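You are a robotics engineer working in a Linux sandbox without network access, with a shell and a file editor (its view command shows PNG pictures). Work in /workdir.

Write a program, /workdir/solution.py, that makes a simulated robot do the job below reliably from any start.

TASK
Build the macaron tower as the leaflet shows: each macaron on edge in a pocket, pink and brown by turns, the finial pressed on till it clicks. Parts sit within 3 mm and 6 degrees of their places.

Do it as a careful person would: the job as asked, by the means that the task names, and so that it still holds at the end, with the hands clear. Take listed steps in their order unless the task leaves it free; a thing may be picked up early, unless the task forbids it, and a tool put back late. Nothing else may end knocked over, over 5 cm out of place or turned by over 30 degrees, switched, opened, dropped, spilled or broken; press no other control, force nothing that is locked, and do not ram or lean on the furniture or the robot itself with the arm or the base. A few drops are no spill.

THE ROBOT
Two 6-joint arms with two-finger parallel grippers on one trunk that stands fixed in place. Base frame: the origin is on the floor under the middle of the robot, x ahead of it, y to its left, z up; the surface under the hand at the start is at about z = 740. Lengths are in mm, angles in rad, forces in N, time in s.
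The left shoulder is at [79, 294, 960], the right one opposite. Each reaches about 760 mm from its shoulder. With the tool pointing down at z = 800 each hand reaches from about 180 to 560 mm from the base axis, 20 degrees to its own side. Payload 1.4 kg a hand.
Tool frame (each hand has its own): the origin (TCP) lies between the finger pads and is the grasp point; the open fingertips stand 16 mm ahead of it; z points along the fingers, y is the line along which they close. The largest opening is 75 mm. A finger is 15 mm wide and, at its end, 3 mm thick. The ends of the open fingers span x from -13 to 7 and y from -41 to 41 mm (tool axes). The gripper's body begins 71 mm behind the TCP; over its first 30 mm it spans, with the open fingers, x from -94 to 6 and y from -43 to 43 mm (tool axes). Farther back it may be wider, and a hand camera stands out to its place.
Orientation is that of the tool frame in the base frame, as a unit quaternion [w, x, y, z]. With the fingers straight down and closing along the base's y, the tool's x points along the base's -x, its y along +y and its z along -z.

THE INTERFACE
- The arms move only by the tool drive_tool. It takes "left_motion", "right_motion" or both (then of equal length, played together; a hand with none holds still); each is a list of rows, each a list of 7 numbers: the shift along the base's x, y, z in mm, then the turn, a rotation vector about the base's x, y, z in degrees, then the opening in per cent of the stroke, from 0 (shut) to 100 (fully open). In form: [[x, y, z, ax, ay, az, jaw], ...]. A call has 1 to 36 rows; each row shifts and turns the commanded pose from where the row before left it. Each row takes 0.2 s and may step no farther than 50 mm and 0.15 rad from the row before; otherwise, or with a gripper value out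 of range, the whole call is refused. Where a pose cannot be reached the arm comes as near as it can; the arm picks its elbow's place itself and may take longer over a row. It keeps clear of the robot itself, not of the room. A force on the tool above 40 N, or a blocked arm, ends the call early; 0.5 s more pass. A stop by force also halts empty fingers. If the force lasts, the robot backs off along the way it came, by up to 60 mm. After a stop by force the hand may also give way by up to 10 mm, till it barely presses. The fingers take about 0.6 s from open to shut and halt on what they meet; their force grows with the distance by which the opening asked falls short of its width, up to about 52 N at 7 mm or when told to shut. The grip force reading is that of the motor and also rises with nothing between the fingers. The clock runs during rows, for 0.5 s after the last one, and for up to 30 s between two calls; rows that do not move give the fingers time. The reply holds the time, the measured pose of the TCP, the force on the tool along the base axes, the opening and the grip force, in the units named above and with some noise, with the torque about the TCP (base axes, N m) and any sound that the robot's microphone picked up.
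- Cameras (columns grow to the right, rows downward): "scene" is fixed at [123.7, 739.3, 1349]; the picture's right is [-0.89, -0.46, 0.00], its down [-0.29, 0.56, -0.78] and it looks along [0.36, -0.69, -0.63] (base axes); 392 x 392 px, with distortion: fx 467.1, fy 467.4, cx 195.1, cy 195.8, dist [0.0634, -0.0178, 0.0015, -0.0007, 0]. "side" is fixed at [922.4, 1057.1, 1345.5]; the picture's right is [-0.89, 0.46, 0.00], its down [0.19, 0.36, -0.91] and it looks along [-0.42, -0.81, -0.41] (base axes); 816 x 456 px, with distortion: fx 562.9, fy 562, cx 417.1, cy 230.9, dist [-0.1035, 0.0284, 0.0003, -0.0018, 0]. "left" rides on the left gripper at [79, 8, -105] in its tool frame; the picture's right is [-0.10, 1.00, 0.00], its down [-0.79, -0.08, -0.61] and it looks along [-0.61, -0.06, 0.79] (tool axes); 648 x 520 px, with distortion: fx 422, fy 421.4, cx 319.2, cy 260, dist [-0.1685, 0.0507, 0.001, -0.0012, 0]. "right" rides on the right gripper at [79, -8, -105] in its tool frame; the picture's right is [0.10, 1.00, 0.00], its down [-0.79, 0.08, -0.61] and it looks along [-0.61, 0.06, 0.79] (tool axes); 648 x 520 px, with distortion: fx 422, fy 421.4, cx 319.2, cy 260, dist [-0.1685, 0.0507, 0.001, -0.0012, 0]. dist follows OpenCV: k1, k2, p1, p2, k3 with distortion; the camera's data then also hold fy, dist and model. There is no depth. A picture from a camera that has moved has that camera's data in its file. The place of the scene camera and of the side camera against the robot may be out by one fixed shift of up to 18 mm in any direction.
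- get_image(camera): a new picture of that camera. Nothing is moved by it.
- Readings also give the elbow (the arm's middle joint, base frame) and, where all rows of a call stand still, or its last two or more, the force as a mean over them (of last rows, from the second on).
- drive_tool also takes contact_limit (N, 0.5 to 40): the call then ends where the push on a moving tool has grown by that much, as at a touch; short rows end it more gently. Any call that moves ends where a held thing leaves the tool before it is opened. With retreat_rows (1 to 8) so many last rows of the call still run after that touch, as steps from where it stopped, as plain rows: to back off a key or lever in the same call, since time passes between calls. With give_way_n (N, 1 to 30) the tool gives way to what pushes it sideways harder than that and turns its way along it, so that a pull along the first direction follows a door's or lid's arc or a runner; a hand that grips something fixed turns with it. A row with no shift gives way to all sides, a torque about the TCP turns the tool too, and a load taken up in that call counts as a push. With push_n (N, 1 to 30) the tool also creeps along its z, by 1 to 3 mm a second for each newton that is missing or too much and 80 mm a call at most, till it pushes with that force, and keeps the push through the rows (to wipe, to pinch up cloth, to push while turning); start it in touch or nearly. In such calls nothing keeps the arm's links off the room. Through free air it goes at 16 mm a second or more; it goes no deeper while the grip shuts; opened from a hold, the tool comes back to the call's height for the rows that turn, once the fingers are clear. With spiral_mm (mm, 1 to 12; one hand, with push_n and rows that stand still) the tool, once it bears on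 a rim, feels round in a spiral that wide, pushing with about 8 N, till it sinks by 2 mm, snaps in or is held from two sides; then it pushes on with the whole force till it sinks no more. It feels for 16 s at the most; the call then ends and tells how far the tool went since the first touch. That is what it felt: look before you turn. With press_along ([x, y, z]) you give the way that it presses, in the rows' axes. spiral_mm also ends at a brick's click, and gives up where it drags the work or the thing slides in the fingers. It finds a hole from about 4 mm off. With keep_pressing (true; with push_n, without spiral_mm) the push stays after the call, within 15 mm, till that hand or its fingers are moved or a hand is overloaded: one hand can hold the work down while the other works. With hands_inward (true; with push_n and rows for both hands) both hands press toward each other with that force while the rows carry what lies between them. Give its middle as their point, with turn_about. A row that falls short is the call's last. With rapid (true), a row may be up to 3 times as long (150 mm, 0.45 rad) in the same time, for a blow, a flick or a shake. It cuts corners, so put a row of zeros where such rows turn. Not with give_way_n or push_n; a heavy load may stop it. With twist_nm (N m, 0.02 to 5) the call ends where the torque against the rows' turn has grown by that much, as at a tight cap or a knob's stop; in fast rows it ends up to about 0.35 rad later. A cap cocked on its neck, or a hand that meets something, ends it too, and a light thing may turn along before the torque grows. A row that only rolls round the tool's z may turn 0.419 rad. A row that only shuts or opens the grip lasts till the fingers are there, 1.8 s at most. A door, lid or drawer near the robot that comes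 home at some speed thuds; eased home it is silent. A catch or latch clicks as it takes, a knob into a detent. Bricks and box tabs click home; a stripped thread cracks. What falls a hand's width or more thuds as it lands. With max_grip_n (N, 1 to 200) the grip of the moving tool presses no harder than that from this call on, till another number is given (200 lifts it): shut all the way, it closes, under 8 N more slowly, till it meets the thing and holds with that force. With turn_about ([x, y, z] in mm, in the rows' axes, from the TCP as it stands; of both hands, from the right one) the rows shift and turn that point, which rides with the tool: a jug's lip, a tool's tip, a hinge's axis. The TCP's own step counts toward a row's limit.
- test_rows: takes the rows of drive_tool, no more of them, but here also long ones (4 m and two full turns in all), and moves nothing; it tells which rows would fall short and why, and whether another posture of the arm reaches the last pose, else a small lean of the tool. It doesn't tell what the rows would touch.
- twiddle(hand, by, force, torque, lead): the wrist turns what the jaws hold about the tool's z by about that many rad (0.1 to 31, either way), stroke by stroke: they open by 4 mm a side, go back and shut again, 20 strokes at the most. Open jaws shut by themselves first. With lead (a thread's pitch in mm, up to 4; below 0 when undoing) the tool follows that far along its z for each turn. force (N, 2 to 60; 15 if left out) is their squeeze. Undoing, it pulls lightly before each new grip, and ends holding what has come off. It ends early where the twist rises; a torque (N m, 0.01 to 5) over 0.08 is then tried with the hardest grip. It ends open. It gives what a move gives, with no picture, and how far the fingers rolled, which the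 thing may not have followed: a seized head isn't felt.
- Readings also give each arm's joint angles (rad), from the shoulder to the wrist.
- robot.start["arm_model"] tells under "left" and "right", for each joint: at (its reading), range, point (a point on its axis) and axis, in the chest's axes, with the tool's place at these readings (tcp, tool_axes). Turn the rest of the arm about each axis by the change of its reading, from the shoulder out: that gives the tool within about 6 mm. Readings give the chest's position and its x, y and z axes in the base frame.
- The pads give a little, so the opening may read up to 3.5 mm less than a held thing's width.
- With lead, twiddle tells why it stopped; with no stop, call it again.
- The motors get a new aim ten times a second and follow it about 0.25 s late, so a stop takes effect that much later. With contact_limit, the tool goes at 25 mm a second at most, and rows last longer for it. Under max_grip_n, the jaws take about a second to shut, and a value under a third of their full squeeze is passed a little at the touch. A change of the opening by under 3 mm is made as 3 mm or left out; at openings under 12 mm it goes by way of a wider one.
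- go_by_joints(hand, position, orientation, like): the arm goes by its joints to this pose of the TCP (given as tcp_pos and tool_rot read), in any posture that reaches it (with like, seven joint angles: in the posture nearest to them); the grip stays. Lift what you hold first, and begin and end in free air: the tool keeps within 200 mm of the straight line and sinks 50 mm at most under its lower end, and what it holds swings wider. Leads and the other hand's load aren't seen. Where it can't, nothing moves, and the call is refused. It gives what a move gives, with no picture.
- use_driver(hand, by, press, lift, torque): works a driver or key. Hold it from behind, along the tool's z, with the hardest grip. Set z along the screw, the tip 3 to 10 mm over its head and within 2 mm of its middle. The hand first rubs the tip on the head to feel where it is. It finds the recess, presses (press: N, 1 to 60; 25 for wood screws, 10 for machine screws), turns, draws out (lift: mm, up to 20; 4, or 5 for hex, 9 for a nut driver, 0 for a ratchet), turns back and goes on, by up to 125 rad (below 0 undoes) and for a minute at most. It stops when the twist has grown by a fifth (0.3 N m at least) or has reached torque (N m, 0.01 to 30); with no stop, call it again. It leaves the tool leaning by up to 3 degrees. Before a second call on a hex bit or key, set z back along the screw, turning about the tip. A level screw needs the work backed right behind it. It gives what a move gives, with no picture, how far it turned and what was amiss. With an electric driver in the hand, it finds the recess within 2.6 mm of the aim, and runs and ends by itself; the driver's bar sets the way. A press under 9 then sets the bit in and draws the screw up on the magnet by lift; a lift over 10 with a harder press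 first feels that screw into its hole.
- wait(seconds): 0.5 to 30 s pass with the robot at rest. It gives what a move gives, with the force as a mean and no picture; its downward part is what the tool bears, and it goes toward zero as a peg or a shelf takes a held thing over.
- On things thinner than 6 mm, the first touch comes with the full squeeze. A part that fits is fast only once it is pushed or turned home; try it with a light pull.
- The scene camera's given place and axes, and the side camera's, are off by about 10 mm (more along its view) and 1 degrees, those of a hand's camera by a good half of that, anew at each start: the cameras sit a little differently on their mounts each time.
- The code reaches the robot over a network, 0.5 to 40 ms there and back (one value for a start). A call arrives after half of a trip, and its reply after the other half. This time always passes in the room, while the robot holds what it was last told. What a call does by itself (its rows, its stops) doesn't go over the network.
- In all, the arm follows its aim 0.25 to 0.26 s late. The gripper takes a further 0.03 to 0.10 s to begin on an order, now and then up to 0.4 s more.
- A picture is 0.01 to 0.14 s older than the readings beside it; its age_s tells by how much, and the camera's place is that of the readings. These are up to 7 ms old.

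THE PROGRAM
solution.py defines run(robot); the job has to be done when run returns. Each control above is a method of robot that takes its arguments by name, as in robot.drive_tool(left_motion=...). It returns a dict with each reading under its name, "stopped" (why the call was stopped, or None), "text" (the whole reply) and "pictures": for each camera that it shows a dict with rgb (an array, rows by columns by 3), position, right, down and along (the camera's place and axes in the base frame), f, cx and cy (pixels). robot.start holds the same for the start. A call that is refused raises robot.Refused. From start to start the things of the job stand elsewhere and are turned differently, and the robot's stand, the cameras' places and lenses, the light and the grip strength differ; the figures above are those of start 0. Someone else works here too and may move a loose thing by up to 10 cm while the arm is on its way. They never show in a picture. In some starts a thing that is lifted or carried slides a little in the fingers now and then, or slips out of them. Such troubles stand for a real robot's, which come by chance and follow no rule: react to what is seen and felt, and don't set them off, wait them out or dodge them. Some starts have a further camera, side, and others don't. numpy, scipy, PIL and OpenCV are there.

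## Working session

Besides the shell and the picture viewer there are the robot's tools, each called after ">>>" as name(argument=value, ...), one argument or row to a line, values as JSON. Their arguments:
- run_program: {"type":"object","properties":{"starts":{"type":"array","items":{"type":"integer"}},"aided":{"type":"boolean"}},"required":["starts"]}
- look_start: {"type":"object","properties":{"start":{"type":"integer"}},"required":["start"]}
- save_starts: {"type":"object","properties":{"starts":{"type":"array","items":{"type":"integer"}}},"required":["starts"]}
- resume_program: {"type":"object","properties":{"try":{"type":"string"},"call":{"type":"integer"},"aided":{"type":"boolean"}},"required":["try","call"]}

Start 0 reads:
clock: 0.0
left_tcp_pos: [343.2, 199.4, 966.0]
left_tool_rot: [0.004, 0.005, 1.0, 0.003]
left_wrist_force: [-1.2, -0.5, -0.6]
left_torque: [0.0, -0.05, 0.02]
left_width: 75.0
left_grasp_force: 0.1
left_joint angles: [0.304, 0.264, 0.0, 1.581, 1.292, 1.58, 0.295]
left_elbow: [145.0, 274.1, 1215.0]
right_tcp_pos: [303.6, -138.1, 965.8]
right_tool_rot: [0.0, -0.004, 1.0, 0.005]
right_wrist_force: [-1.1, -0.3, -0.1]
right_torque: [-0.02, -0.01, 0.01]
right_width: 75.0
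right_grasp_force: 0.0
right_joint angles: [0.51, 0.216, 0.0, 1.641, 1.279, 1.562, 0.501]
right_elbow: [126.9, -263.1, 1218.1]
chest position: [-0.1, -0.1, 960.1]
chest axes: [[1.0, -0.0002, 0.0], [0.0002, 1.0, 0.0], [0.0, 0.0, 1.0]]
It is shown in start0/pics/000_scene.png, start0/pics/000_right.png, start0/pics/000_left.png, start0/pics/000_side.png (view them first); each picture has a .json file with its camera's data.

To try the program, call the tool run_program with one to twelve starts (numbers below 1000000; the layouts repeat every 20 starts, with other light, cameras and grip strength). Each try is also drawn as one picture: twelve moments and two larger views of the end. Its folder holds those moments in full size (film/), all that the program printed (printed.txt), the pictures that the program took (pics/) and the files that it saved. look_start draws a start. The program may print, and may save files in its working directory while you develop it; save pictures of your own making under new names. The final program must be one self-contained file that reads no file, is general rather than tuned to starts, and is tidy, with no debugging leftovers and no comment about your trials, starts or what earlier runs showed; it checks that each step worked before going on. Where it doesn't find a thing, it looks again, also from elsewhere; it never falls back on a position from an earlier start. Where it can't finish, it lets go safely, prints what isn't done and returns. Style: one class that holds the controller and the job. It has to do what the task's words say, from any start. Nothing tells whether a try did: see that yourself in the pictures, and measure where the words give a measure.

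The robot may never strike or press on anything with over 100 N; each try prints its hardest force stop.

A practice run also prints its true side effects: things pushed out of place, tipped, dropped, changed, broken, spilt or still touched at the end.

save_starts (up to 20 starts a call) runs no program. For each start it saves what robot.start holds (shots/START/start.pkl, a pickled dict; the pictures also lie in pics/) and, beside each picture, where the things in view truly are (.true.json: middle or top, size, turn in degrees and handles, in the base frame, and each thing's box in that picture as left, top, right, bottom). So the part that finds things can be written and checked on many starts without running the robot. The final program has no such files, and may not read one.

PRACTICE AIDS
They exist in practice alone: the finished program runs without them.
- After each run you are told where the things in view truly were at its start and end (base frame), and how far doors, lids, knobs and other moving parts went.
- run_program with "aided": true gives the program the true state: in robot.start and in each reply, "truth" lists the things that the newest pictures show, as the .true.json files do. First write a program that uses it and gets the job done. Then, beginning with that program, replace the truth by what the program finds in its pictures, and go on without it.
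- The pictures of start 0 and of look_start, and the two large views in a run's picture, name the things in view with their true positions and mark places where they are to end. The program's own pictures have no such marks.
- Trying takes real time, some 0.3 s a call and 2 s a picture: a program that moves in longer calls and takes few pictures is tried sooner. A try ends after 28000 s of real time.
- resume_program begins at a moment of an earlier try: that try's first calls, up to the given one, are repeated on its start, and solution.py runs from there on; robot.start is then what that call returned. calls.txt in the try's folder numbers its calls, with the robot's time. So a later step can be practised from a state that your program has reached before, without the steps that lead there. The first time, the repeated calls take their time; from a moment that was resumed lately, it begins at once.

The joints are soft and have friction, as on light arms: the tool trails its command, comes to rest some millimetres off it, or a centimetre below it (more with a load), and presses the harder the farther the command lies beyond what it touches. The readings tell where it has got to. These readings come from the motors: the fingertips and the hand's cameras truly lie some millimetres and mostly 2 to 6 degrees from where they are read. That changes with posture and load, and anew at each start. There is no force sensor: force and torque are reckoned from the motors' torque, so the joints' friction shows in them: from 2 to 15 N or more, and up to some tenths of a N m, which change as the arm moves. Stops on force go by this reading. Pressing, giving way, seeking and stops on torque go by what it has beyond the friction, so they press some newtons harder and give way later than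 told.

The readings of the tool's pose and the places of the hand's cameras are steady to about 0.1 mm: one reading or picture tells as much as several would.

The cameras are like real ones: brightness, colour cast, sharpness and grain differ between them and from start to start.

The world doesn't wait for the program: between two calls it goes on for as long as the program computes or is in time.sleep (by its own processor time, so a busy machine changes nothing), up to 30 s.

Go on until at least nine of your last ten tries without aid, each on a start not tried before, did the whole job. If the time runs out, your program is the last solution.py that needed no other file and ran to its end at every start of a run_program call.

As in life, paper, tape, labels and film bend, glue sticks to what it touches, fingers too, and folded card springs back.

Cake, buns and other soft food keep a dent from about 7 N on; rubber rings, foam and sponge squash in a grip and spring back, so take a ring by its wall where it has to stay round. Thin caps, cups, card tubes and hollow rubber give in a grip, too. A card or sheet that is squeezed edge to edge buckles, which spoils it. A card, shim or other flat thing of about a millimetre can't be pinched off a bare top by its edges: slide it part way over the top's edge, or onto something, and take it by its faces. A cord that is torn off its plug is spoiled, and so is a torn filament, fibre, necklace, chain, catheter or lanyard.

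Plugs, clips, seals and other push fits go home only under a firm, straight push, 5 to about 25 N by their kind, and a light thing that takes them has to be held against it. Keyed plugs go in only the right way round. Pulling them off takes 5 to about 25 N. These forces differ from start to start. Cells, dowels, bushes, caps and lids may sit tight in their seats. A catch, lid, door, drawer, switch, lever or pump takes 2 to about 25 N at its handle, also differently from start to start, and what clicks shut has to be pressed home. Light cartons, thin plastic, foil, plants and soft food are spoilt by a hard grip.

```bash
cd /workdir; ls -laR . | head -50; cat start0/pics/*.json; nproc; free -g; python3 -c "import numpy, scipy, cv2, PIL; print(numpy.__version__, scipy.__version__, cv2.__version__, PIL.__version__)"; python3 --version; pip list 2>/dev/null
```

```text
.:
total 16
drwxr-xr-x  4 agent agent 4096 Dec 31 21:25 .
drwxr-xr-x 22 root  root  4096 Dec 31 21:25 ..
drwxr-xr-x  2 agent agent 4096 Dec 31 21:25 pics
drwxr-xr-x  3 agent agent 4096 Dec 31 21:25 start0

./pics:
total 8
drwxr-xr-x 2 agent agent 4096 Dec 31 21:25 .
drwxr-xr-x 4 agent agent 4096 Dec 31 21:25 ..

./start0:
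total 12
drwxr-xr-x 3 agent agent 4096 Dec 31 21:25 .
drwxr-xr-x 4 agent agent 4096 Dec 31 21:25 ..
drwxr-xr-x 2 agent agent 4096 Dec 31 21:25 pics

./start0/pics:
total 1604
drwxr-xr-x 2 agent agent   4096 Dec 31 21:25 .
drwxr-xr-x 3 agent agent   4096 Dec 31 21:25 ..
-rw-r--r-- 1 agent agent    275 Jan  1  1970 000_left.json
-rw-r--r-- 1 agent agent 377543 Jan  1  1970 000_left.png
-rw-r--r-- 1 agent agent    274 Jan  1  1970 000_right.json
-rw-r--r-- 1 agent agent 456543 Jan  1  1970 000_right.png
-rw-r--r-- 1 agent agent    273 Jan  1  1970 000_scene.json
-rw-r--r-- 1 agent agent 282055 Jan  1  1970 000_scene.png
-rw-r--r-- 1 agent agent    274 Jan  1  1970 000_side.json
-rw-r--r-- 1 agent agent 494646 Jan  1  1970 000_side.png
{"position": [262.6, 207.8, 1069.4], "right": [0.1051, 0.9944, 0.0087], "down": [0.7798, -0.0879, 0.6198], "along": [0.6171, -0.0583, -0.7848], "f": 422.0, "cx": 319.2, "cy": 260.0, "fy": 421.4, "dist": [-0.1685, 0.0507, 0.001, -0.0012, 0], "model": "radial", "age_s": 0.045}{"position": [224.8, -147.2, 1071.3], "right": [-0.1064, 0.9943, 0.0117], "down": [0.7855, 0.0769, 0.6142], "along": [0.6098, 0.0746, -0.789], "f": 422.0, "cx": 319.2, "cy": 260.0, "fy": 421.4, "dist": [-0.1685, 0.0507, 0.001, -0.0012, 0], "model": "radial", "age_s": 0.036}{"position": [123.7, 739.3, 1349.0], "right": [-0.8864, -0.463, 0.0], "down": [-0.2899, 0.555, -0.7797], "along": [0.361, -0.6911, -0.6261], "f": 467.1, "cx": 195.1, "cy": 195.8, "fy": 467.4, "dist": [0.0634, -0.0178, 0.0015, -0.0007, 0], "model": "radial", "age_s": 0.094}{"position": [922.4, 1057.1, 1345.5], "right": [-0.886, 0.4638, 0.0], "down": [0.191, 0.3648, -0.9113], "along": [-0.4226, -0.8074, -0.4118], "f": 562.9, "cx": 417.1, "cy": 230.9, "fy": 562.0, "dist": [-0.1035, 0.0284, 0.0003, -0.0018, 0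], "model": "radial", "age_s": 0.054}2
               total        used        free      shared  buff/cache   available
Mem:               3           0           3           0           0           3
Swap:              0           0           0
2.3.5 1.16.1 4.12.0 12.3.0
Python 3.13.15
```

View /workdir/start0/pics/000_scene.png

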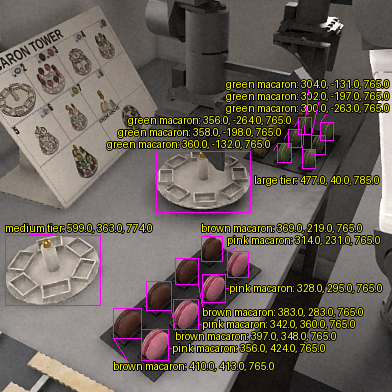

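View /workdir/start0/pics/000_right.png

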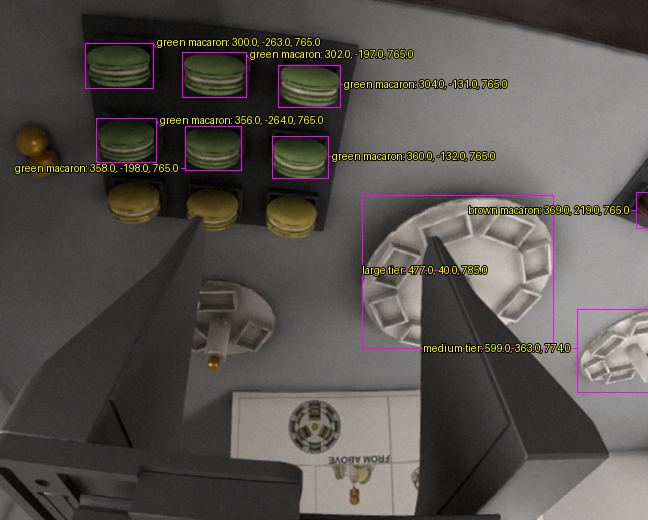

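View /workdir/start0/pics/000_left.png

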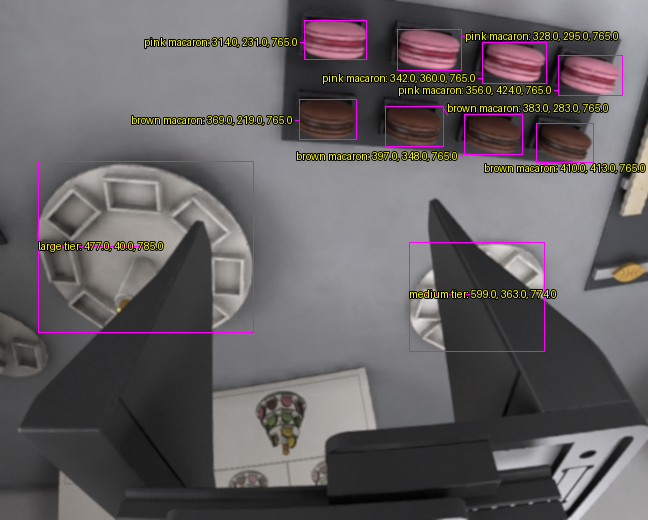

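View /workdir/start0/pics/000_side.png

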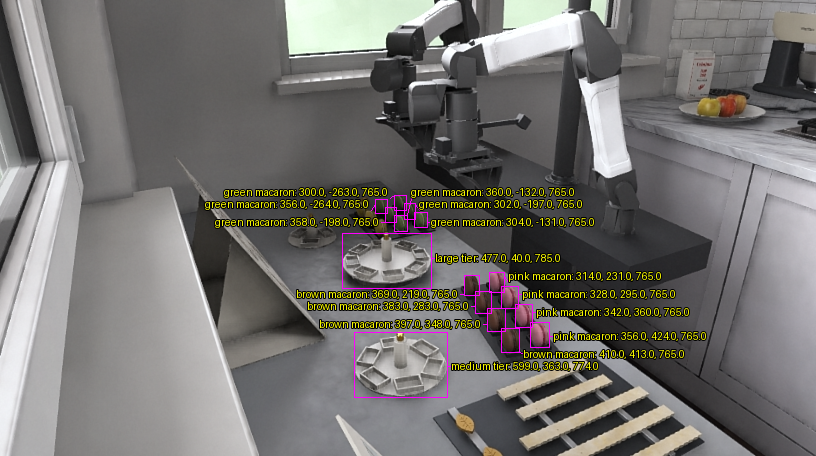

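>>> save_starts(
  starts=[0,1,2,3,4,5,6,7,8,9,10,11,12,13,14,15,16,17,18,19],
)

```text
shots/0: start.pkl, pics/000_scene.true.json, pics/000_right.true.json, pics/000_left.true.json, pics/000_side.true.json
shots/1: start.pkl, pics/000_scene.true.json, pics/000_right.true.json, pics/000_left.true.json, pics/000_side.true.json
shots/2: start.pkl, pics/000_scene.true.json, pics/000_right.true.json, pics/000_left.true.json, pics/000_side.true.json
shots/3: start.pkl, pics/000_scene.true.json, pics/000_right.true.json, pics/000_left.true.json, pics/000_side.true.json
shots/4: start.pkl, pics/000_scene.true.json, pics/000_right.true.json, pics/000_left.true.json, pics/000_side.true.json
shots/5: start.pkl, pics/000_scene.true.json, pics/000_right.true.json, pics/000_left.true.json, pics/000_side.true.json
shots/6: start.pkl, pics/000_scene.true.json, pics/000_right.true.json, pics/000_left.true.json, pics/000_side.true.json
shots/7: start.pkl, pics/000_scene.true.json, pics/000_right.true.json, pics/000_left.true.json, pics/000_side.true.json
shots/8: start.pkl, pics/000_scene.true.json, pics/000_right.true.json, pics/000_left.true.json, pics/000_side.true.json
shots/9: start.pkl, pics/000_scene.true.json, pics/000_right.true.json, pics/000_left.true.json, pics/000_side.true.json
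shots/10: start.pkl, pics/000_scene.true.json, pics/000_right.true.json, pics/000_left.true.json, pics/000_side.true.json
shots/11: start.pkl, pics/000_scene.true.json, pics/000_right.true.json, pics/000_left.true.json, pics/000_side.true.json
shots/12: start.pkl, pics/000_scene.true.json, pics/000_right.true.json, pics/000_left.true.json, pics/000_side.true.json
shots/13: start.pkl, pics/000_scene.true.json, pics/000_right.true.json, pics/000_left.true.json, pics/000_side.true.json
shots/14: start.pkl, pics/000_scene.true.json, pics/000_right.true.json, pics/000_left.true.json, pics/000_side.true.json
shots/15: start.pkl, pics/000_scene.true.json, pics/000_right.true.json, pics/000_left.true.json, pics/000_side.true.json
shots/16: start.pkl, pics/000_scene.true.json, pics/000_right.true.json, pics/000_left.true.json, pics/000_side.true.json
shots/17: start.pkl, pics/000_scene.true.json, pics/000_right.true.json, pics/000_left.true.json, pics/000_side.true.json
shots/18: start.pkl, pics/000_scene.true.json, pics/000_right.true.json, pics/000_left.true.json, pics/000_side.true.json
shots/19: start.pkl, pics/000_scene.true.json, pics/000_right.true.json, pics/000_left.true.json, pics/000_side.true.json
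```

>>> look_start(
  start=1,
)

```text
clock: 0.0
left_tcp_pos: [271.6, 41.3, 1004.8]
left_tool_rot: [0.004, 0.005, 1.0, 0.0]
left_wrist_force: [-1.2, 0.6, 0.3]
left_torque: [0.01, -0.04, 0.01]
left_width: 75.0
left_grasp_force: 0.0
left_joint angles: [0.796, 0.361, 0.0, 1.297, 1.478, 1.578, 0.785]
left_elbow: [139.2, 219.0, 1207.0]
right_tcp_pos: [326.2, -223.3, 1010.8]
right_tool_rot: [0.003, -0.003, 1.0, 0.004]
right_wrist_force: [-1.4, 0.5, -0.2]
right_torque: [0.01, 0.0, 0.04]
right_width: 75.0
right_grasp_force: 0.1
right_joint angles: [0.241, 0.183, 0.0, 1.501, 1.452, 1.566, 0.232]
right_elbow: [126.2, -284.1, 1219.8]
chest position: [-0.1, -0.0, 959.9]
chest axes: [[1.0, -0.0002, 0.0], [0.0002, 1.0, 0.0], [0.0, 0.0, 1.0]]
pictures: runs/002_start1/pics/000_scene.png, runs/002_start1/pics/000_right.png, runs/002_start1/pics/000_left.png, runs/002_start1/pics/000_side.png
```

```bash
cd /workdir; ls shots/0 shots/0/pics; for f in shots/0/pics/*.true.json; do echo $f; cat $f; echo; done; python3 -c "
import pickle
d=pickle.load(open('shots/0/start.pkl','rb'))
for k,v in d.items():
    if k=='pictures':
        for c,p in v.items(): print(c,{a:(b if a!='rgb' else b.shape) for a,b in p.items()})
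    else: print(k,':',v)
"
```

```text
shots/0:
pics
start.pkl

shots/0/pics:
000_left.json
000_left.png
000_left.true.json
000_right.json
000_right.png
000_right.true.json
000_scene.json
000_scene.png
000_scene.true.json
000_side.json
000_side.png
000_side.true.json
shots/0/pics/000_left.true.json
{"time_s": 0.0, "things": [{"name": "large tier", "centre": [477.0, 40.0, 785.0], "size": [196.0, 196.0, 90.0], "yaw": -105.0, "tilt": 0, "foot_top_z": [740.0, 830.0], "box": [38, 161, 253, 332]}, {"name": "pink macaron", "centre": [314.0, 231.0, 765.0], "size": [41.0, 41.0, 22.0], "yaw": -102.0, "tilt": 90, "foot_top_z": [744.0, 785.0], "box": [304, 20, 366, 59]}, {"name": "brown macaron", "centre": [369.0, 219.0, 765.0], "size": [41.0, 41.0, 22.0], "yaw": -102.0, "tilt": 90, "foot_top_z": [744.0, 785.0], "box": [299, 99, 356, 139]}, {"name": "pink macaron", "centre": [328.0, 295.0, 765.0], "size": [41.0, 41.0, 22.0], "yaw": -102.0, "tilt": 90, "foot_top_z": [744.0, 785.0], "box": [397, 29, 461, 70]}, {"name": "brown macaron", "centre": [383.0, 283.0, 765.0], "size": [41.0, 41.0, 22.0], "yaw": -102.0, "tilt": 90, "foot_top_z": [744.0, 785.0], "box": [385, 106, 443, 146]}, {"name": "pink macaron", "centre": [342.0, 360.0, 765.0], "size": [41.0, 41.0, 22.0], "yaw": -102.0, "tilt": 90, "foot_top_z": [744.0, 785.0], "box": [482, 42, 546, 83]}, {"name": "brown macaron", "centre": [397.0, 348.0, 765.0], "size": [41.0, 41.0, 22.0], "yaw": -102.0, "tilt": 90, "foot_top_z": [744.0, 785.0], "box": [464, 114, 522, 154]}, {"name": "pink macaron", "centre": [356.0, 424.0, 765.0], "size": [41.0, 41.0, 22.0], "yaw": -102.0, "tilt": 90, "foot_top_z": [744.0, 785.0], "box": [558, 55, 622, 95]}, {"name": "brown macaron", "centre": [410.0, 413.0, 765.0], "size": [41.0, 41.0, 22.0], "yaw": -102.0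, "tilt": 90, "foot_top_z": [744.0, 785.0], "box": [536, 123, 593, 162]}, {"name": "medium tier", "centre": [599.0, 363.0, 774.0], "size": [154.0, 154.0, 68.0], "yaw": 167.0, "tilt": 0, "foot_top_z": [740.0, 808.0], "box": [409, 242, 544, 351]}, {"name": "green macaron", "centre": [356.0, -264.0, 765.0], "size": [41.0, 41.0, 22.0], "yaw": -91.0, "tilt": 90, "foot_top_z": [744.0, 785.0]}, {"name": "green macaron", "centre": [358.0, -198.0, 765.0], "size": [41.0, 41.0, 22.0], "yaw": -91.0, "tilt": 90, "foot_top_z": [744.0, 785.0]}, {"name": "green macaron", "centre": [360.0, -132.0, 765.0], "size": [41.0, 41.0, 22.0], "yaw": -91.0, "tilt": 90, "foot_top_z": [744.0, 785.0]}, {"name": "green macaron", "centre": [300.0, -263.0, 765.0], "size": [41.0, 41.0, 22.0], "yaw": -91.0, "tilt": 90, "foot_top_z": [744.0, 785.0]}, {"name": "green macaron", "centre": [302.0, -197.0, 765.0], "size": [41.0, 41.0, 22.0], "yaw": -91.0, "tilt": 90, "foot_top_z": [744.0, 785.0]}, {"name": "green macaron", "centre": [304.0, -131.0, 765.0], "size": [41.0, 41.0, 22.0], "yaw": -91.0, "tilt": 90, "foot_top_z": [744.0, 785.0]}]}
shots/0/pics/000_right.true.json
{"time_s": 0.0, "things": [{"name": "large tier", "centre": [477.0, 40.0, 785.0], "size": [196.0, 196.0, 90.0], "yaw": -105.0, "tilt": 0, "foot_top_z": [740.0, 830.0], "box": [362, 195, 553, 348]}, {"name": "pink macaron", "centre": [314.0, 231.0, 765.0], "size": [41.0, 41.0, 22.0], "yaw": -102.0, "tilt": 90, "foot_top_z": [744.0, 785.0]}, {"name": "brown macaron", "centre": [369.0, 219.0, 765.0], "size": [41.0, 41.0, 22.0], "yaw": -102.0, "tilt": 90, "foot_top_z": [744.0, 785.0], "box": [636, 192, 662, 228]}, {"name": "pink macaron", "centre": [328.0, 295.0, 765.0], "size": [41.0, 41.0, 22.0], "yaw": -102.0, "tilt": 90, "foot_top_z": [744.0,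 785.0]}, {"name": "brown macaron", "centre": [383.0, 283.0, 765.0], "size": [41.0, 41.0, 22.0], "yaw": -102.0, "tilt": 90, "foot_top_z": [744.0, 785.0]}, {"name": "pink macaron", "centre": [342.0, 360.0, 765.0], "size": [41.0, 41.0, 22.0], "yaw": -102.0, "tilt": 90, "foot_top_z": [744.0, 785.0]}, {"name": "brown macaron", "centre": [397.0, 348.0, 765.0], "size": [41.0, 41.0, 22.0], "yaw": -102.0, "tilt": 90, "foot_top_z": [744.0, 785.0]}, {"name": "pink macaron", "centre": [356.0, 424.0, 765.0], "size": [41.0, 41.0, 22.0], "yaw": -102.0, "tilt": 90, "foot_top_z": [744.0, 785.0]}, {"name": "brown macaron", "centre": [410.0, 413.0, 765.0], "size": [41.0, 41.0, 22.0], "yaw": -102.0, "tilt": 90, "foot_top_z": [744.0, 785.0]}, {"name": "medium tier", "centre": [599.0, 363.0, 774.0], "size": [154.0, 154.0, 68.0], "yaw": 167.0, "tilt": 0, "foot_top_z": [740.0, 808.0], "box": [577, 309, 662, 392]}, {"name": "green macaron", "centre": [356.0, -264.0, 765.0], "size": [41.0, 41.0, 22.0], "yaw": -91.0, "tilt": 90, "foot_top_z": [744.0, 785.0], "box": [96, 118, 156, 162]}, {"name": "green macaron", "centre": [358.0, -198.0, 765.0], "size": [41.0, 41.0, 22.0], "yaw": -91.0, "tilt": 90, "foot_top_z": [744.0, 785.0], "box": [185, 126, 241, 170]}, {"name": "green macaron", "centre": [360.0, -132.0, 765.0], "size": [41.0, 41.0, 22.0], "yaw": -91.0, "tilt": 90, "foot_top_z": [744.0, 785.0], "box": [272, 136, 328, 178]}, {"name": "green macaron", "centre": [300.0, -263.0, 765.0], "size": [41.0, 41.0, 22.0], "yaw": -91.0, "tilt": 90, "foot_top_z": [744.0, 785.0], "box": [85, 43, 153, 88]}, {"name": "green macaron", "centre": [302.0, -197.0, 765.0], "size": [41.0, 41.0, 22.0], "yaw": -91.0, "tilt": 90, "foot_top_z": [744.0, 785.0], "box": [182, 52, 246, 97]}, {"name": "green macaron", "centre":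 [304.0, -131.0, 765.0], "size": [41.0, 41.0, 22.0], "yaw": -91.0, "tilt": 90, "foot_top_z": [744.0, 785.0], "box": [278, 65, 340, 107]}]}
shots/0/pics/000_scene.true.json
{"time_s": 0.0, "things": [{"name": "large tier", "centre": [477.0, 40.0, 785.0], "size": [196.0, 196.0, 90.0], "yaw": -105.0, "tilt": 0, "foot_top_z": [740.0, 830.0], "box": [156, 151, 250, 212]}, {"name": "pink macaron", "centre": [314.0, 231.0, 765.0], "size": [41.0, 41.0, 22.0], "yaw": -102.0, "tilt": 90, "foot_top_z": [744.0, 785.0], "box": [227, 251, 248, 277]}, {"name": "brown macaron", "centre": [369.0, 219.0, 765.0], "size": [41.0, 41.0, 22.0], "yaw": -102.0, "tilt": 90, "foot_top_z": [744.0, 785.0], "box": [201, 236, 222, 261]}, {"name": "pink macaron", "centre": [328.0, 295.0, 765.0], "size": [41.0, 41.0, 22.0], "yaw": -102.0, "tilt": 90, "foot_top_z": [744.0, 785.0], "box": [202, 274, 225, 302]}, {"name": "brown macaron", "centre": [383.0, 283.0, 765.0], "size": [41.0, 41.0, 22.0], "yaw": -102.0, "tilt": 90, "foot_top_z": [744.0, 785.0], "box": [175, 258, 198, 284]}, {"name": "pink macaron", "centre": [342.0, 360.0, 765.0], "size": [41.0, 41.0, 22.0], "yaw": -102.0, "tilt": 90, "foot_top_z": [744.0, 785.0], "box": [173, 299, 198, 329]}, {"name": "brown macaron", "centre": [397.0, 348.0, 765.0], "size": [41.0, 41.0, 22.0], "yaw": -102.0, "tilt": 90, "foot_top_z": [744.0, 785.0], "box": [146, 281, 171, 310]}, {"name": "pink macaron", "centre": [356.0, 424.0, 765.0], "size": [41.0, 41.0, 22.0], "yaw": -102.0, "tilt": 90, "foot_top_z": [744.0, 785.0], "box": [141, 329, 168, 360]}, {"name": "brown macaron", "centre": [410.0, 413.0, 765.0], "size": [41.0, 41.0, 22.0], "yaw": -102.0, "tilt": 90, "foot_top_z": [744.0, 785.0], "box": [113, 308, 141, 338]}, {"name": "medium tier", "centre": [599.0, 363.0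, 774.0], "size": [154.0, 154.0, 68.0], "yaw": 167.0, "tilt": 0, "foot_top_z": [740.0, 808.0], "box": [5, 235, 100, 305]}, {"name": "green macaron", "centre": [356.0, -264.0, 765.0], "size": [41.0, 41.0, 22.0], "yaw": -91.0, "tilt": 90, "foot_top_z": [744.0, 785.0], "box": [298, 117, 311, 134]}, {"name": "green macaron", "centre": [358.0, -198.0, 765.0], "size": [41.0, 41.0, 22.0], "yaw": -91.0, "tilt": 90, "foot_top_z": [744.0, 785.0], "box": [288, 129, 301, 147]}, {"name": "green macaron", "centre": [360.0, -132.0, 765.0], "size": [41.0, 41.0, 22.0], "yaw": -91.0, "tilt": 90, "foot_top_z": [744.0, 785.0], "box": [277, 143, 291, 162]}, {"name": "green macaron", "centre": [300.0, -263.0, 765.0], "size": [41.0, 41.0, 22.0], "yaw": -91.0, "tilt": 90, "foot_top_z": [744.0, 785.0], "box": [320, 122, 333, 140]}, {"name": "green macaron", "centre": [302.0, -197.0, 765.0], "size": [41.0, 41.0, 22.0], "yaw": -91.0, "tilt": 90, "foot_top_z": [744.0, 785.0], "box": [311, 135, 325, 154]}, {"name": "green macaron", "centre": [304.0, -131.0, 765.0], "size": [41.0, 41.0, 22.0], "yaw": -91.0, "tilt": 90, "foot_top_z": [744.0, 785.0], "box": [302, 149, 315, 168]}]}
shots/0/pics/000_side.true.json
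{"time_s": 0.0, "things": [{"name": "large tier", "centre": [477.0, 40.0, 785.0], "size": [196.0, 196.0, 90.0], "yaw": -105.0, "tilt": 0, "foot_top_z": [740.0, 830.0], "box": [342, 233, 431, 288]}, {"name": "pink macaron", "centre": [314.0, 231.0, 765.0], "size": [41.0, 41.0, 22.0], "yaw": -102.0, "tilt": 90, "foot_top_z": [744.0, 785.0], "box": [489, 272, 504, 292]}, {"name": "brown macaron", "centre": [369.0, 219.0, 765.0], "size": [41.0, 41.0, 22.0], "yaw": -102.0, "tilt": 90, "foot_top_z": [744.0, 785.0], "box": [464, 275, 479, 295]}, {"name": "pink macaron", "centre": [328.0, 295.0, 765.0], "size": [41.0, 41.0, 22.0], "yaw": -102.0, "tilt": 90, "foot_top_z": [744.0, 785.0], "box": [501, 286, 518, 308]}, {"name": "brown macaron", "centre": [383.0, 283.0, 765.0], "size": [41.0, 41.0, 22.0], "yaw": -102.0, "tilt": 90, "foot_top_z": [744.0, 785.0], "box": [475, 291, 491, 313]}, {"name": "pink macaron", "centre": [342.0, 360.0, 765.0], "size": [41.0, 41.0, 22.0], "yaw": -102.0, "tilt": 90, "foot_top_z": [744.0, 785.0], "box": [515, 304, 532, 327]}, {"name": "brown macaron", "centre": [397.0, 348.0, 765.0], "size": [41.0, 41.0, 22.0], "yaw": -102.0, "tilt": 90, "foot_top_z": [744.0, 785.0], "box": [487, 308, 505, 331]}, {"name": "pink macaron", "centre": [356.0, 424.0, 765.0], "size": [41.0, 41.0, 22.0], "yaw": -102.0, "tilt": 90, "foot_top_z": [744.0, 785.0], "box": [530, 322, 549, 347]}, {"name": "brown macaron", "centre": [410.0, 413.0, 765.0], "size": [41.0, 41.0, 22.0], "yaw": -102.0, "tilt": 90, "foot_top_z": [744.0, 785.0], "box": [501, 328, 519, 352]}, {"name": "medium tier", "centre": [599.0, 363.0, 774.0], "size": [154.0, 154.0, 68.0], "yaw": 167.0, "tilt": 0, "foot_top_z": [740.0, 808.0], "box": [354, 332, 447, 397]}, {"name": "green macaron", "centre": [356.0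, -264.0, 765.0], "size": [41.0, 41.0, 22.0], "yaw": -91.0, "tilt": 90, "foot_top_z": [744.0, 785.0], "box": [375, 199, 387, 213]}, {"name": "green macaron", "centre": [358.0, -198.0, 765.0], "size": [41.0, 41.0, 22.0], "yaw": -91.0, "tilt": 90, "foot_top_z": [744.0, 785.0], "box": [385, 207, 396, 222]}, {"name": "green macaron", "centre": [360.0, -132.0, 765.0], "size": [41.0, 41.0, 22.0], "yaw": -91.0, "tilt": 90, "foot_top_z": [744.0, 785.0], "box": [394, 215, 407, 231]}, {"name": "green macaron", "centre": [300.0, -263.0, 765.0], "size": [41.0, 41.0, 22.0], "yaw": -91.0, "tilt": 90, "foot_top_z": [744.0, 785.0], "box": [394, 195, 406, 210]}, {"name": "green macaron", "centre": [302.0, -197.0, 765.0], "size": [41.0, 41.0, 22.0], "yaw": -91.0, "tilt": 90, "foot_top_z": [744.0, 785.0], "box": [404, 203, 415, 219]}, {"name": "green macaron", "centre": [304.0, -131.0, 765.0], "size": [41.0, 41.0, 22.0], "yaw": -91.0, "tilt": 90, "foot_top_z": [744.0, 785.0], "box": [414, 212, 427, 227]}]}
stopped : None
text : clock: 0.0
left_tcp_pos: [343.2, 199.4, 966.0]
left_tool_rot: [0.004, 0.005, 1.0, 0.003]
left_wrist_force: [-1.2, -0.5, -0.6]
left_torque: [0.0, -0.05, 0.02]
left_width: 75.0
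left_grasp_force: 0.1
left_joint angles: [0.304, 0.264, 0.0, 1.581, 1.292, 1.58, 0.295]
left_elbow: [145.0, 274.1, 1215.0]
right_tcp_pos: [303.6, -138.1, 965.8]
right_tool_rot: [0.0, -0.004, 1.0, 0.005]
right_wrist_force: [-1.1, -0.3, -0.1]
right_torque: [-0.02, -0.01, 0.01]
right_width: 75.0
right_grasp_force: 0.0
right_joint angles: [0.51, 0.216, 0.0, 1.641, 1.279, 1.562, 0.501]
right_elbow: [126.9, -263.1, 1218.1]
chest position: [-0.1, -0.1, 960.1]
chest axes: [[1.0, -0.0002, 0.0], [0.0002, 1.0, 0.0], [0.0, 0.0, 1.0]]
clock : 0.0
left_tcp_pos : [343.2, 199.4, 966.0]
left_tool_rot : [0.004, 0.005, 1.0, 0.003]
left_wrist_force : [-1.2, -0.5, -0.6]
left_torque : [0.0, -0.05, 0.02]
left_width : 75.0
left_grasp_force : 0.1
left_joint angles : [0.304, 0.264, 0.0, 1.581, 1.292, 1.58, 0.295]
left_elbow : [145.0, 274.1, 1215.0]
right_tcp_pos : [303.6, -138.1, 965.8]
right_tool_rot : [0.0, -0.004, 1.0, 0.005]
right_wrist_force : [-1.1, -0.3, -0.1]
right_torque : [-0.02, -0.01, 0.01]
right_width : 75.0
right_grasp_force : 0.0
right_joint angles : [0.51, 0.216, 0.0, 1.641, 1.279, 1.562, 0.501]
right_elbow : [126.9, -263.1, 1218.1]
chest position : [-0.1, -0.1, 960.1]
chest axes : [[1.0, -0.0002, 0.0], [0.0002, 1.0, 0.0], [0.0, 0.0, 1.0]]
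scene {'position': array([ 123.7,  739.3, 1349. ]), 'right': array([-0.8864, -0.463 ,  0.    ]), 'down': array([-0.2899,  0.555 , -0.7797]), 'along': array([ 0.361 , -0.6911, -0.6261]), 'f': 467.1, 'cx': 195.1, 'cy': 195.8, 'fy': 467.4, 'dist': array([ 0.0634, -0.0178,  0.0015, -0.0007,  0.    ]), 'model': 'radial', 'age_s': 0.094, 'rgb': (392, 392, 3)}
right {'position': array([ 224.8, -147.2, 1071.3]), 'right': array([-0.1064,  0.9943,  0.0117]), 'down': array([0.7855, 0.0769, 0.6142]), 'along': array([ 0.6098,  0.0746, -0.789 ]), 'f': 422.0, 'cx': 319.2, 'cy': 260.0, 'fy': 421.4, 'dist': array([-0.1685,  0.0507,  0.001 , -0.0012,  0.    ]), 'model': 'radial', 'age_s': 0.036, 'rgb': (520, 648, 3)}
left {'position': array([ 262.6,  207.8, 1069.4]), 'right': array([0.1051, 0.9944, 0.0087]), 'down': array([ 0.7798, -0.0879,  0.6198]), 'along': array([ 0.6171, -0.0583, -0.7848]), 'f': 422.0, 'cx': 319.2, 'cy': 260.0, 'fy': 421.4, 'dist': array([-0.1685,  0.0507,  0.001 , -0.0012,  0.    ]), 'model': 'radial', 'age_s': 0.045, 'rgb': (520, 648, 3)}
side {'position': array([ 922.4, 1057.1, 1345.5]), 'right': array([-0.886 ,  0.4638,  0.    ]), 'down': array([ 0.191 ,  0.3648, -0.9113]), 'along': array([-0.4226, -0.8074, -0.4118]), 'f': 562.9, 'cx': 417.1, 'cy': 230.9, 'fy': 562.0, 'dist': array([-0.1035,  0.0284,  0.0003, -0.0018,  0.    ]), 'model': 'radial', 'age_s': 0.054, 'rgb': (456, 816, 3)}
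arm_model : {'left': {'at': [0.30316, 0.26267, 0.0, 1.58092, 1.29085, 1.5797, 0.29426], 'range': [[-2.58309, 3.01942], [-1.53589, 2.05949], [0.0, 0.0], [0.03491, 3.05433], [-1.53589, 1.53589], [0.03491, 3.10669], [-2.05949, 2.05949]], 'point': [[60.0, 300.0, -40.9], [79.1, 294.0, 0.0], [79.1, 294.0, 0.0], [144.5, 273.5, 254.9], [385.1, 198.3, 246.7], [423.3, 186.3, 173.0], [386.0, 198.4, 137.4]], 'axis': [[0.0, 0.0, -1.0], [0.2985, 0.9544, 0.0], [0.0, 0.0, 0.0], [0.2985, 0.9544, 0.0], [0.2985, 0.9544, 0.0], [0.9544, -0.2985, 0.007], [-0.0093, -0.0064, 0.9999]], 'slides': [False, False, False, False, False, False, False], 'tcp': [343.2, 199.6, 6.0], 'tool_axes': [[-0.9999, 0.0088, -0.0093], [0.0088, 0.9999, 0.0064], [0.0093, 0.0064, -0.9999]]}, 'right': {'at': [0.50876, 0.21677, 0.0, 1.63974, 1.27968, 1.56172, 0.50056], 'range': [[-2.58309, 3.01942], [-1.53589, 2.05949], [0.0, 0.0], [0.03491, 3.05433], [-1.53589, 1.53589], [0.03491, 3.10669], [-2.05949, 2.05949]], 'point': [[60.0, -300.0, -40.9], [77.5, -290.2, 0.0], [77.5, -290.2, 0.0], [127.0, -262.6, 257.8], [347.1, -139.8, 246.3], [381.9, -120.4, 172.6], [347.5, -139.3, 137.0]], 'axis': [[0.0, 0.0, 1.0], [-0.4871, 0.8733, 0.0], [0.0, 0.0, 0.0], [-0.4871, 0.8733, 0.0], [-0.4871, 0.8733, 0.0], [-0.8733, -0.4871, -0.0054], [0.0003, 0.0105, -0.9999]], 'slides': [False, False, False, False, False, False, False], 'tcp': [303.5, -138.3, 6.0], 'tool_axes': [[-1.0, -0.0083, -0.0004], [-0.0083, 0.9999, 0.0105], [0.0003, 0.0105, -0.9999]]}}
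```

View /workdir/runs/002_start1/pics/000_scene.png

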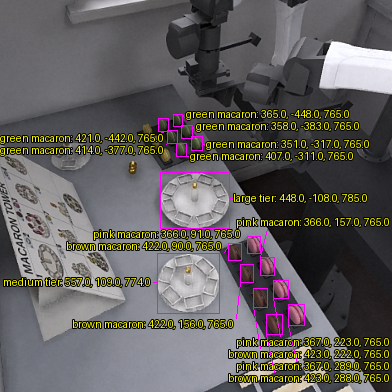

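```bash
cd /workdir; mkdir -p v; cat > mont.py <<'E'
import pickle,cv2,numpy as np,json
for cam,cols,sc in (('scene',5,1.0),('side',3,0.8),('left',4,0.7),('right',4,0.7)):
    ims=[]
    for s in range(20):
        d=pickle.load(open(f'shots/{s}/start.pkl','rb'))
        if cam in d['pictures']:
            im=d['pictures'][cam]['rgb'][:,:,::-1].copy()
            im=cv2.resize(im,None,fx=sc,fy=sc,interpolation=cv2.INTER_AREA)
            cv2.putText(im,str(s),(5,20),0,0.7,(0,255,255),2)
            ims.append(im)
    h=max(i.shape[0] for i in ims);w=max(i.shape[1] for i in ims)
    print(cam,len(ims),set(i.shape for i in ims))
    rows=(len(ims)+cols-1)//cols
    M=np.zeros((rows*h,cols*w,3),np.uint8)
    for k,i in enumerate(ims): M[k//cols*h:k//cols*h+i.shape[0],k%cols*w:k%cols*w+i.shape[1]]=i
    cv2.imwrite(f'v/m_{cam}.jpg',M)
for s in range(20):
    d=pickle.load(open(f'shots/{s}/start.pkl','rb'))
    th={}
    for c in d['pictures']:
        for t in json.load(open(f'shots/{s}/pics/000_{c}.true.json'))['things']:
            th[(t['name'],tuple(t['centre']))]=t
    print(s,d['left_tcp_pos'],d['right_tcp_pos'],list(d['pictures']),d['pictures']['scene']['position'],d['chest position'])
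    print('    ',[(k[0],k[1],t['yaw'],t['size']) for k,t in th.items() if 'macaron' not in k[0]], len(th))
E
python3 mont.py
```

```text
scene 20 {(392, 392, 3)}
side 20 {(365, 653, 3)}
left 20 {(364, 454, 3)}
right 20 {(364, 454, 3)}
0 [343.2, 199.4, 966.0] [303.6, -138.1, 965.8] ['scene', 'right', 'left', 'side'] [ 123.7  739.3 1349. ] [-0.1, -0.1, 960.1]
     [('large tier', (477.0, 40.0, 785.0), -105.0, [196.0, 196.0, 90.0]), ('medium tier', (599.0, 363.0, 774.0), 167.0, [154.0, 154.0, 68.0])] 16
1 [271.6, 41.3, 1004.8] [326.2, -223.3, 1010.8] ['scene', 'right', 'left', 'side'] [ 715.5  508.2 1626. ] [-0.1, -0.0, 959.9]
     [('large tier', (448.0, -108.0, 785.0), 87.0, [196.0, 196.0, 90.0]), ('medium tier', (557.0, 109.0, 774.0), 170.0, [154.0, 154.0, 68.0])] 16
2 [259.1, 87.0, 1009.7] [320.0, -97.4, 966.4] ['scene', 'right', 'left', 'side'] [ 879.3  423.9 1636.9] [-0.0, -0.1, 959.9]
     [('large tier', (547.0, 40.0, 785.0), -98.0, [196.0, 196.0, 90.0]), ('medium tier', (614.0, 313.0, 774.0), 69.0, [154.0, 154.0, 68.0])] 16
3 [340.4, 201.4, 971.0] [267.2, -61.0, 970.9] ['scene', 'right', 'left', 'side'] [ 889.4  492.9 1639. ] [-0.1, -0.0, 960.1]
     [('large tier', (452.0, 101.0, 785.0), -75.0, [196.0, 196.0, 90.0]), ('medium tier', (543.0, 345.0, 774.0), -95.0, [154.0, 154.0, 68.0])] 16
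4 [280.3, 427.2, 968.9] [328.6, -218.5, 971.1] ['scene', 'right', 'left', 'side'] [ 507.3  623.2 1566.5] [-0.0, 0.1, 960.0]
     [('large tier', (574.0, -47.0, 785.0), 95.0, [196.0, 196.0, 90.0]), ('medium tier', (613.0, 217.0, 774.0), 176.0, [154.0, 154.0, 68.0])] 16
5 [274.4, 16.2, 996.2] [312.4, -242.3, 1027.8] ['scene', 'right', 'left', 'side'] [ 732.1  395.  1629.9] [0.1, 0.0, 960.1]
     [('large tier', (399.0, -82.0, 785.0), 0.0, [196.0, 196.0, 90.0]), ('medium tier', (460.0, 201.0, 774.0), 6.0, [154.0, 154.0, 68.0])] 16
6 [269.8, 41.8, 966.6] [335.6, -208.9, 965.8] ['scene', 'right', 'left', 'side'] [ 937.9  192.7 1694.2] [0.0, -0.1, 959.9]
     [('large tier', (566.0, -49.0, 785.0), -87.0, [196.0, 196.0, 90.0]), ('medium tier', (565.0, 217.0, 774.0), 102.0, [154.0, 154.0, 68.0])] 16
7 [301.5, 143.8, 970.8] [304.6, -137.3, 994.2] ['scene', 'right', 'left', 'side'] [ 637.   705.1 1515.9] [0.1, -0.0, 960.2]
     [('large tier', (451.0, 8.0, 785.0), 87.0, [196.0, 196.0, 90.0]), ('medium tier', (533.0, 308.0, 774.0), 85.0, [154.0, 154.0, 68.0])] 16
8 [288.8, 168.5, 991.1] [265.6, -65.6, 966.2] ['scene', 'right', 'left', 'side'] [ 864.   526.2 1634.1] [-0.2, -0.0, 959.9]
     [('large tier', (475.0, 110.0, 785.0), -90.0, [196.0, 196.0, 90.0]), ('medium tier', (552.0, 339.0, 774.0), -112.0, [154.0, 154.0, 68.0])] 16
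9 [312.9, 115.3, 971.1] [348.0, -186.9, 971.1] ['scene', 'right', 'left', 'side'] [ 809.7 -451.2 1509.1] [0.1, -0.0, 960.0]
     [('large tier', (428.0, 13.0, 785.0), 89.0, [196.0, 196.0, 90.0]), ('medium tier', (605.0, 289.0, 774.0), -102.0, [154.0, 154.0, 68.0])] 16
10 [267.0, 56.5, 971.4] [304.7, -251.9, 970.6] ['scene', 'right', 'left', 'side'] [ 583.1  639.  1345.4] [-0.0, -0.1, 960.1]
     [('large tier', (474.0, -101.0, 785.0), 17.0, [196.0, 196.0, 90.0]), ('medium tier', (548.0, 190.0, 774.0), 27.0, [154.0, 154.0, 68.0])] 16
11 [302.1, 142.8, 966.1] [306.9, -131.6, 966.0] ['scene', 'right', 'left', 'side'] [ 709.3  563.1 1495. ] [0.0, 0.1, 959.9]
     [('large tier', (352.0, 9.0, 785.0), -98.0, [196.0, 196.0, 90.0]), ('medium tier', (449.0, 291.0, 774.0), -155.0, [154.0, 154.0, 68.0])] 16
12 [305.3, 254.0, 970.4] [267.6, -61.0, 971.0] ['scene', 'right', 'left', 'side'] [ 799.1  501.8 1578.1] [0.2, -0.1, 960.1]
     [('large tier', (394.0, 86.0, 785.0), -172.0, [196.0, 196.0, 90.0]), ('medium tier', (432.0, 385.0, 774.0), -33.0, [154.0, 154.0, 68.0])] 16
13 [274.2, 19.3, 966.1] [298.2, -260.9, 965.7] ['scene', 'right', 'left', 'side'] [ 868.4  624.2 1896.3] [-0.1, 0.0, 960.1]
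     [('large tier', (462.0, -101.0, 785.0), -89.0, [196.0, 196.0, 90.0]), ('medium tier', (523.0, 158.0, 774.0), 161.0, [154.0, 154.0, 68.0])] 16
14 [265.1, 66.0, 971.2] [297.0, -152.8, 999.0] ['scene', 'right', 'left', 'side'] [ 605.7  708.7 1349.9] [-0.1, 0.1, 960.1]
     [('large tier', (362.0, -7.0, 785.0), 84.0, [196.0, 196.0, 90.0]), ('medium tier', (437.0, 223.0, 774.0), 96.0, [154.0, 154.0, 68.0])] 16
15 [367.5, 225.2, 965.8] [262.6, -76.6, 1014.8] ['scene', 'right', 'left', 'side'] [ 885.6  405.2 1533.1] [0.0, -0.1, 960.2]
     [('large tier', (454.0, 60.0, 785.0), -91.0, [196.0, 196.0, 90.0]), ('medium tier', (554.0, 286.0, 774.0), -107.0, [154.0, 154.0, 68.0])] 16
16 [323.5, 230.2, 970.8] [271.6, -37.4, 1001.1] ['scene', 'right', 'left', 'side'] [ 809.2  493.  1579.4] [-0.1, 0.3, 960.0]
     [('large tier', (486.0, 163.0, 785.0), 174.0, [196.0, 196.0, 90.0]), ('medium tier', (518.0, 430.0, 774.0), -177.0, [154.0, 154.0, 68.0])] 16
17 [319.2, 104.6, 970.7] [313.6, -113.5, 971.4] ['scene', 'right', 'left', 'side'] [ 157.7  750.1 1438.7] [0.0, 0.0, 960.3]
     [('large tier', (493.0, 31.0, 785.0), -91.0, [196.0, 196.0, 90.0]), ('medium tier', (510.0, 301.0, 774.0), 94.0, [154.0, 154.0, 68.0])] 16
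18 [309.2, 126.0, 971.2] [307.0, -135.3, 970.9] ['scene', 'right', 'left', 'side'] [ 615.9  725.4 1392.2] [-0.0, 0.1, 960.0]
     [('large tier', (313.0, 45.0, 785.0), 91.0, [196.0, 196.0, 90.0]), ('medium tier', (430.0, 313.0, 774.0), 88.0, [154.0, 154.0, 68.0])] 16
19 [267.9, 48.5, 995.9] [318.2, -234.0, 1010.9] ['scene', 'right', 'left', 'side'] [ 682.6  572.4 1504.3] [-0.0, -0.0, 960.1]
     [('large tier', (478.0, -43.0, 785.0), -97.0, [196.0, 196.0, 90.0]), ('medium tier', (595.0, 225.0, 774.0), 31.0, [154.0, 154.0, 68.0])] 16
```

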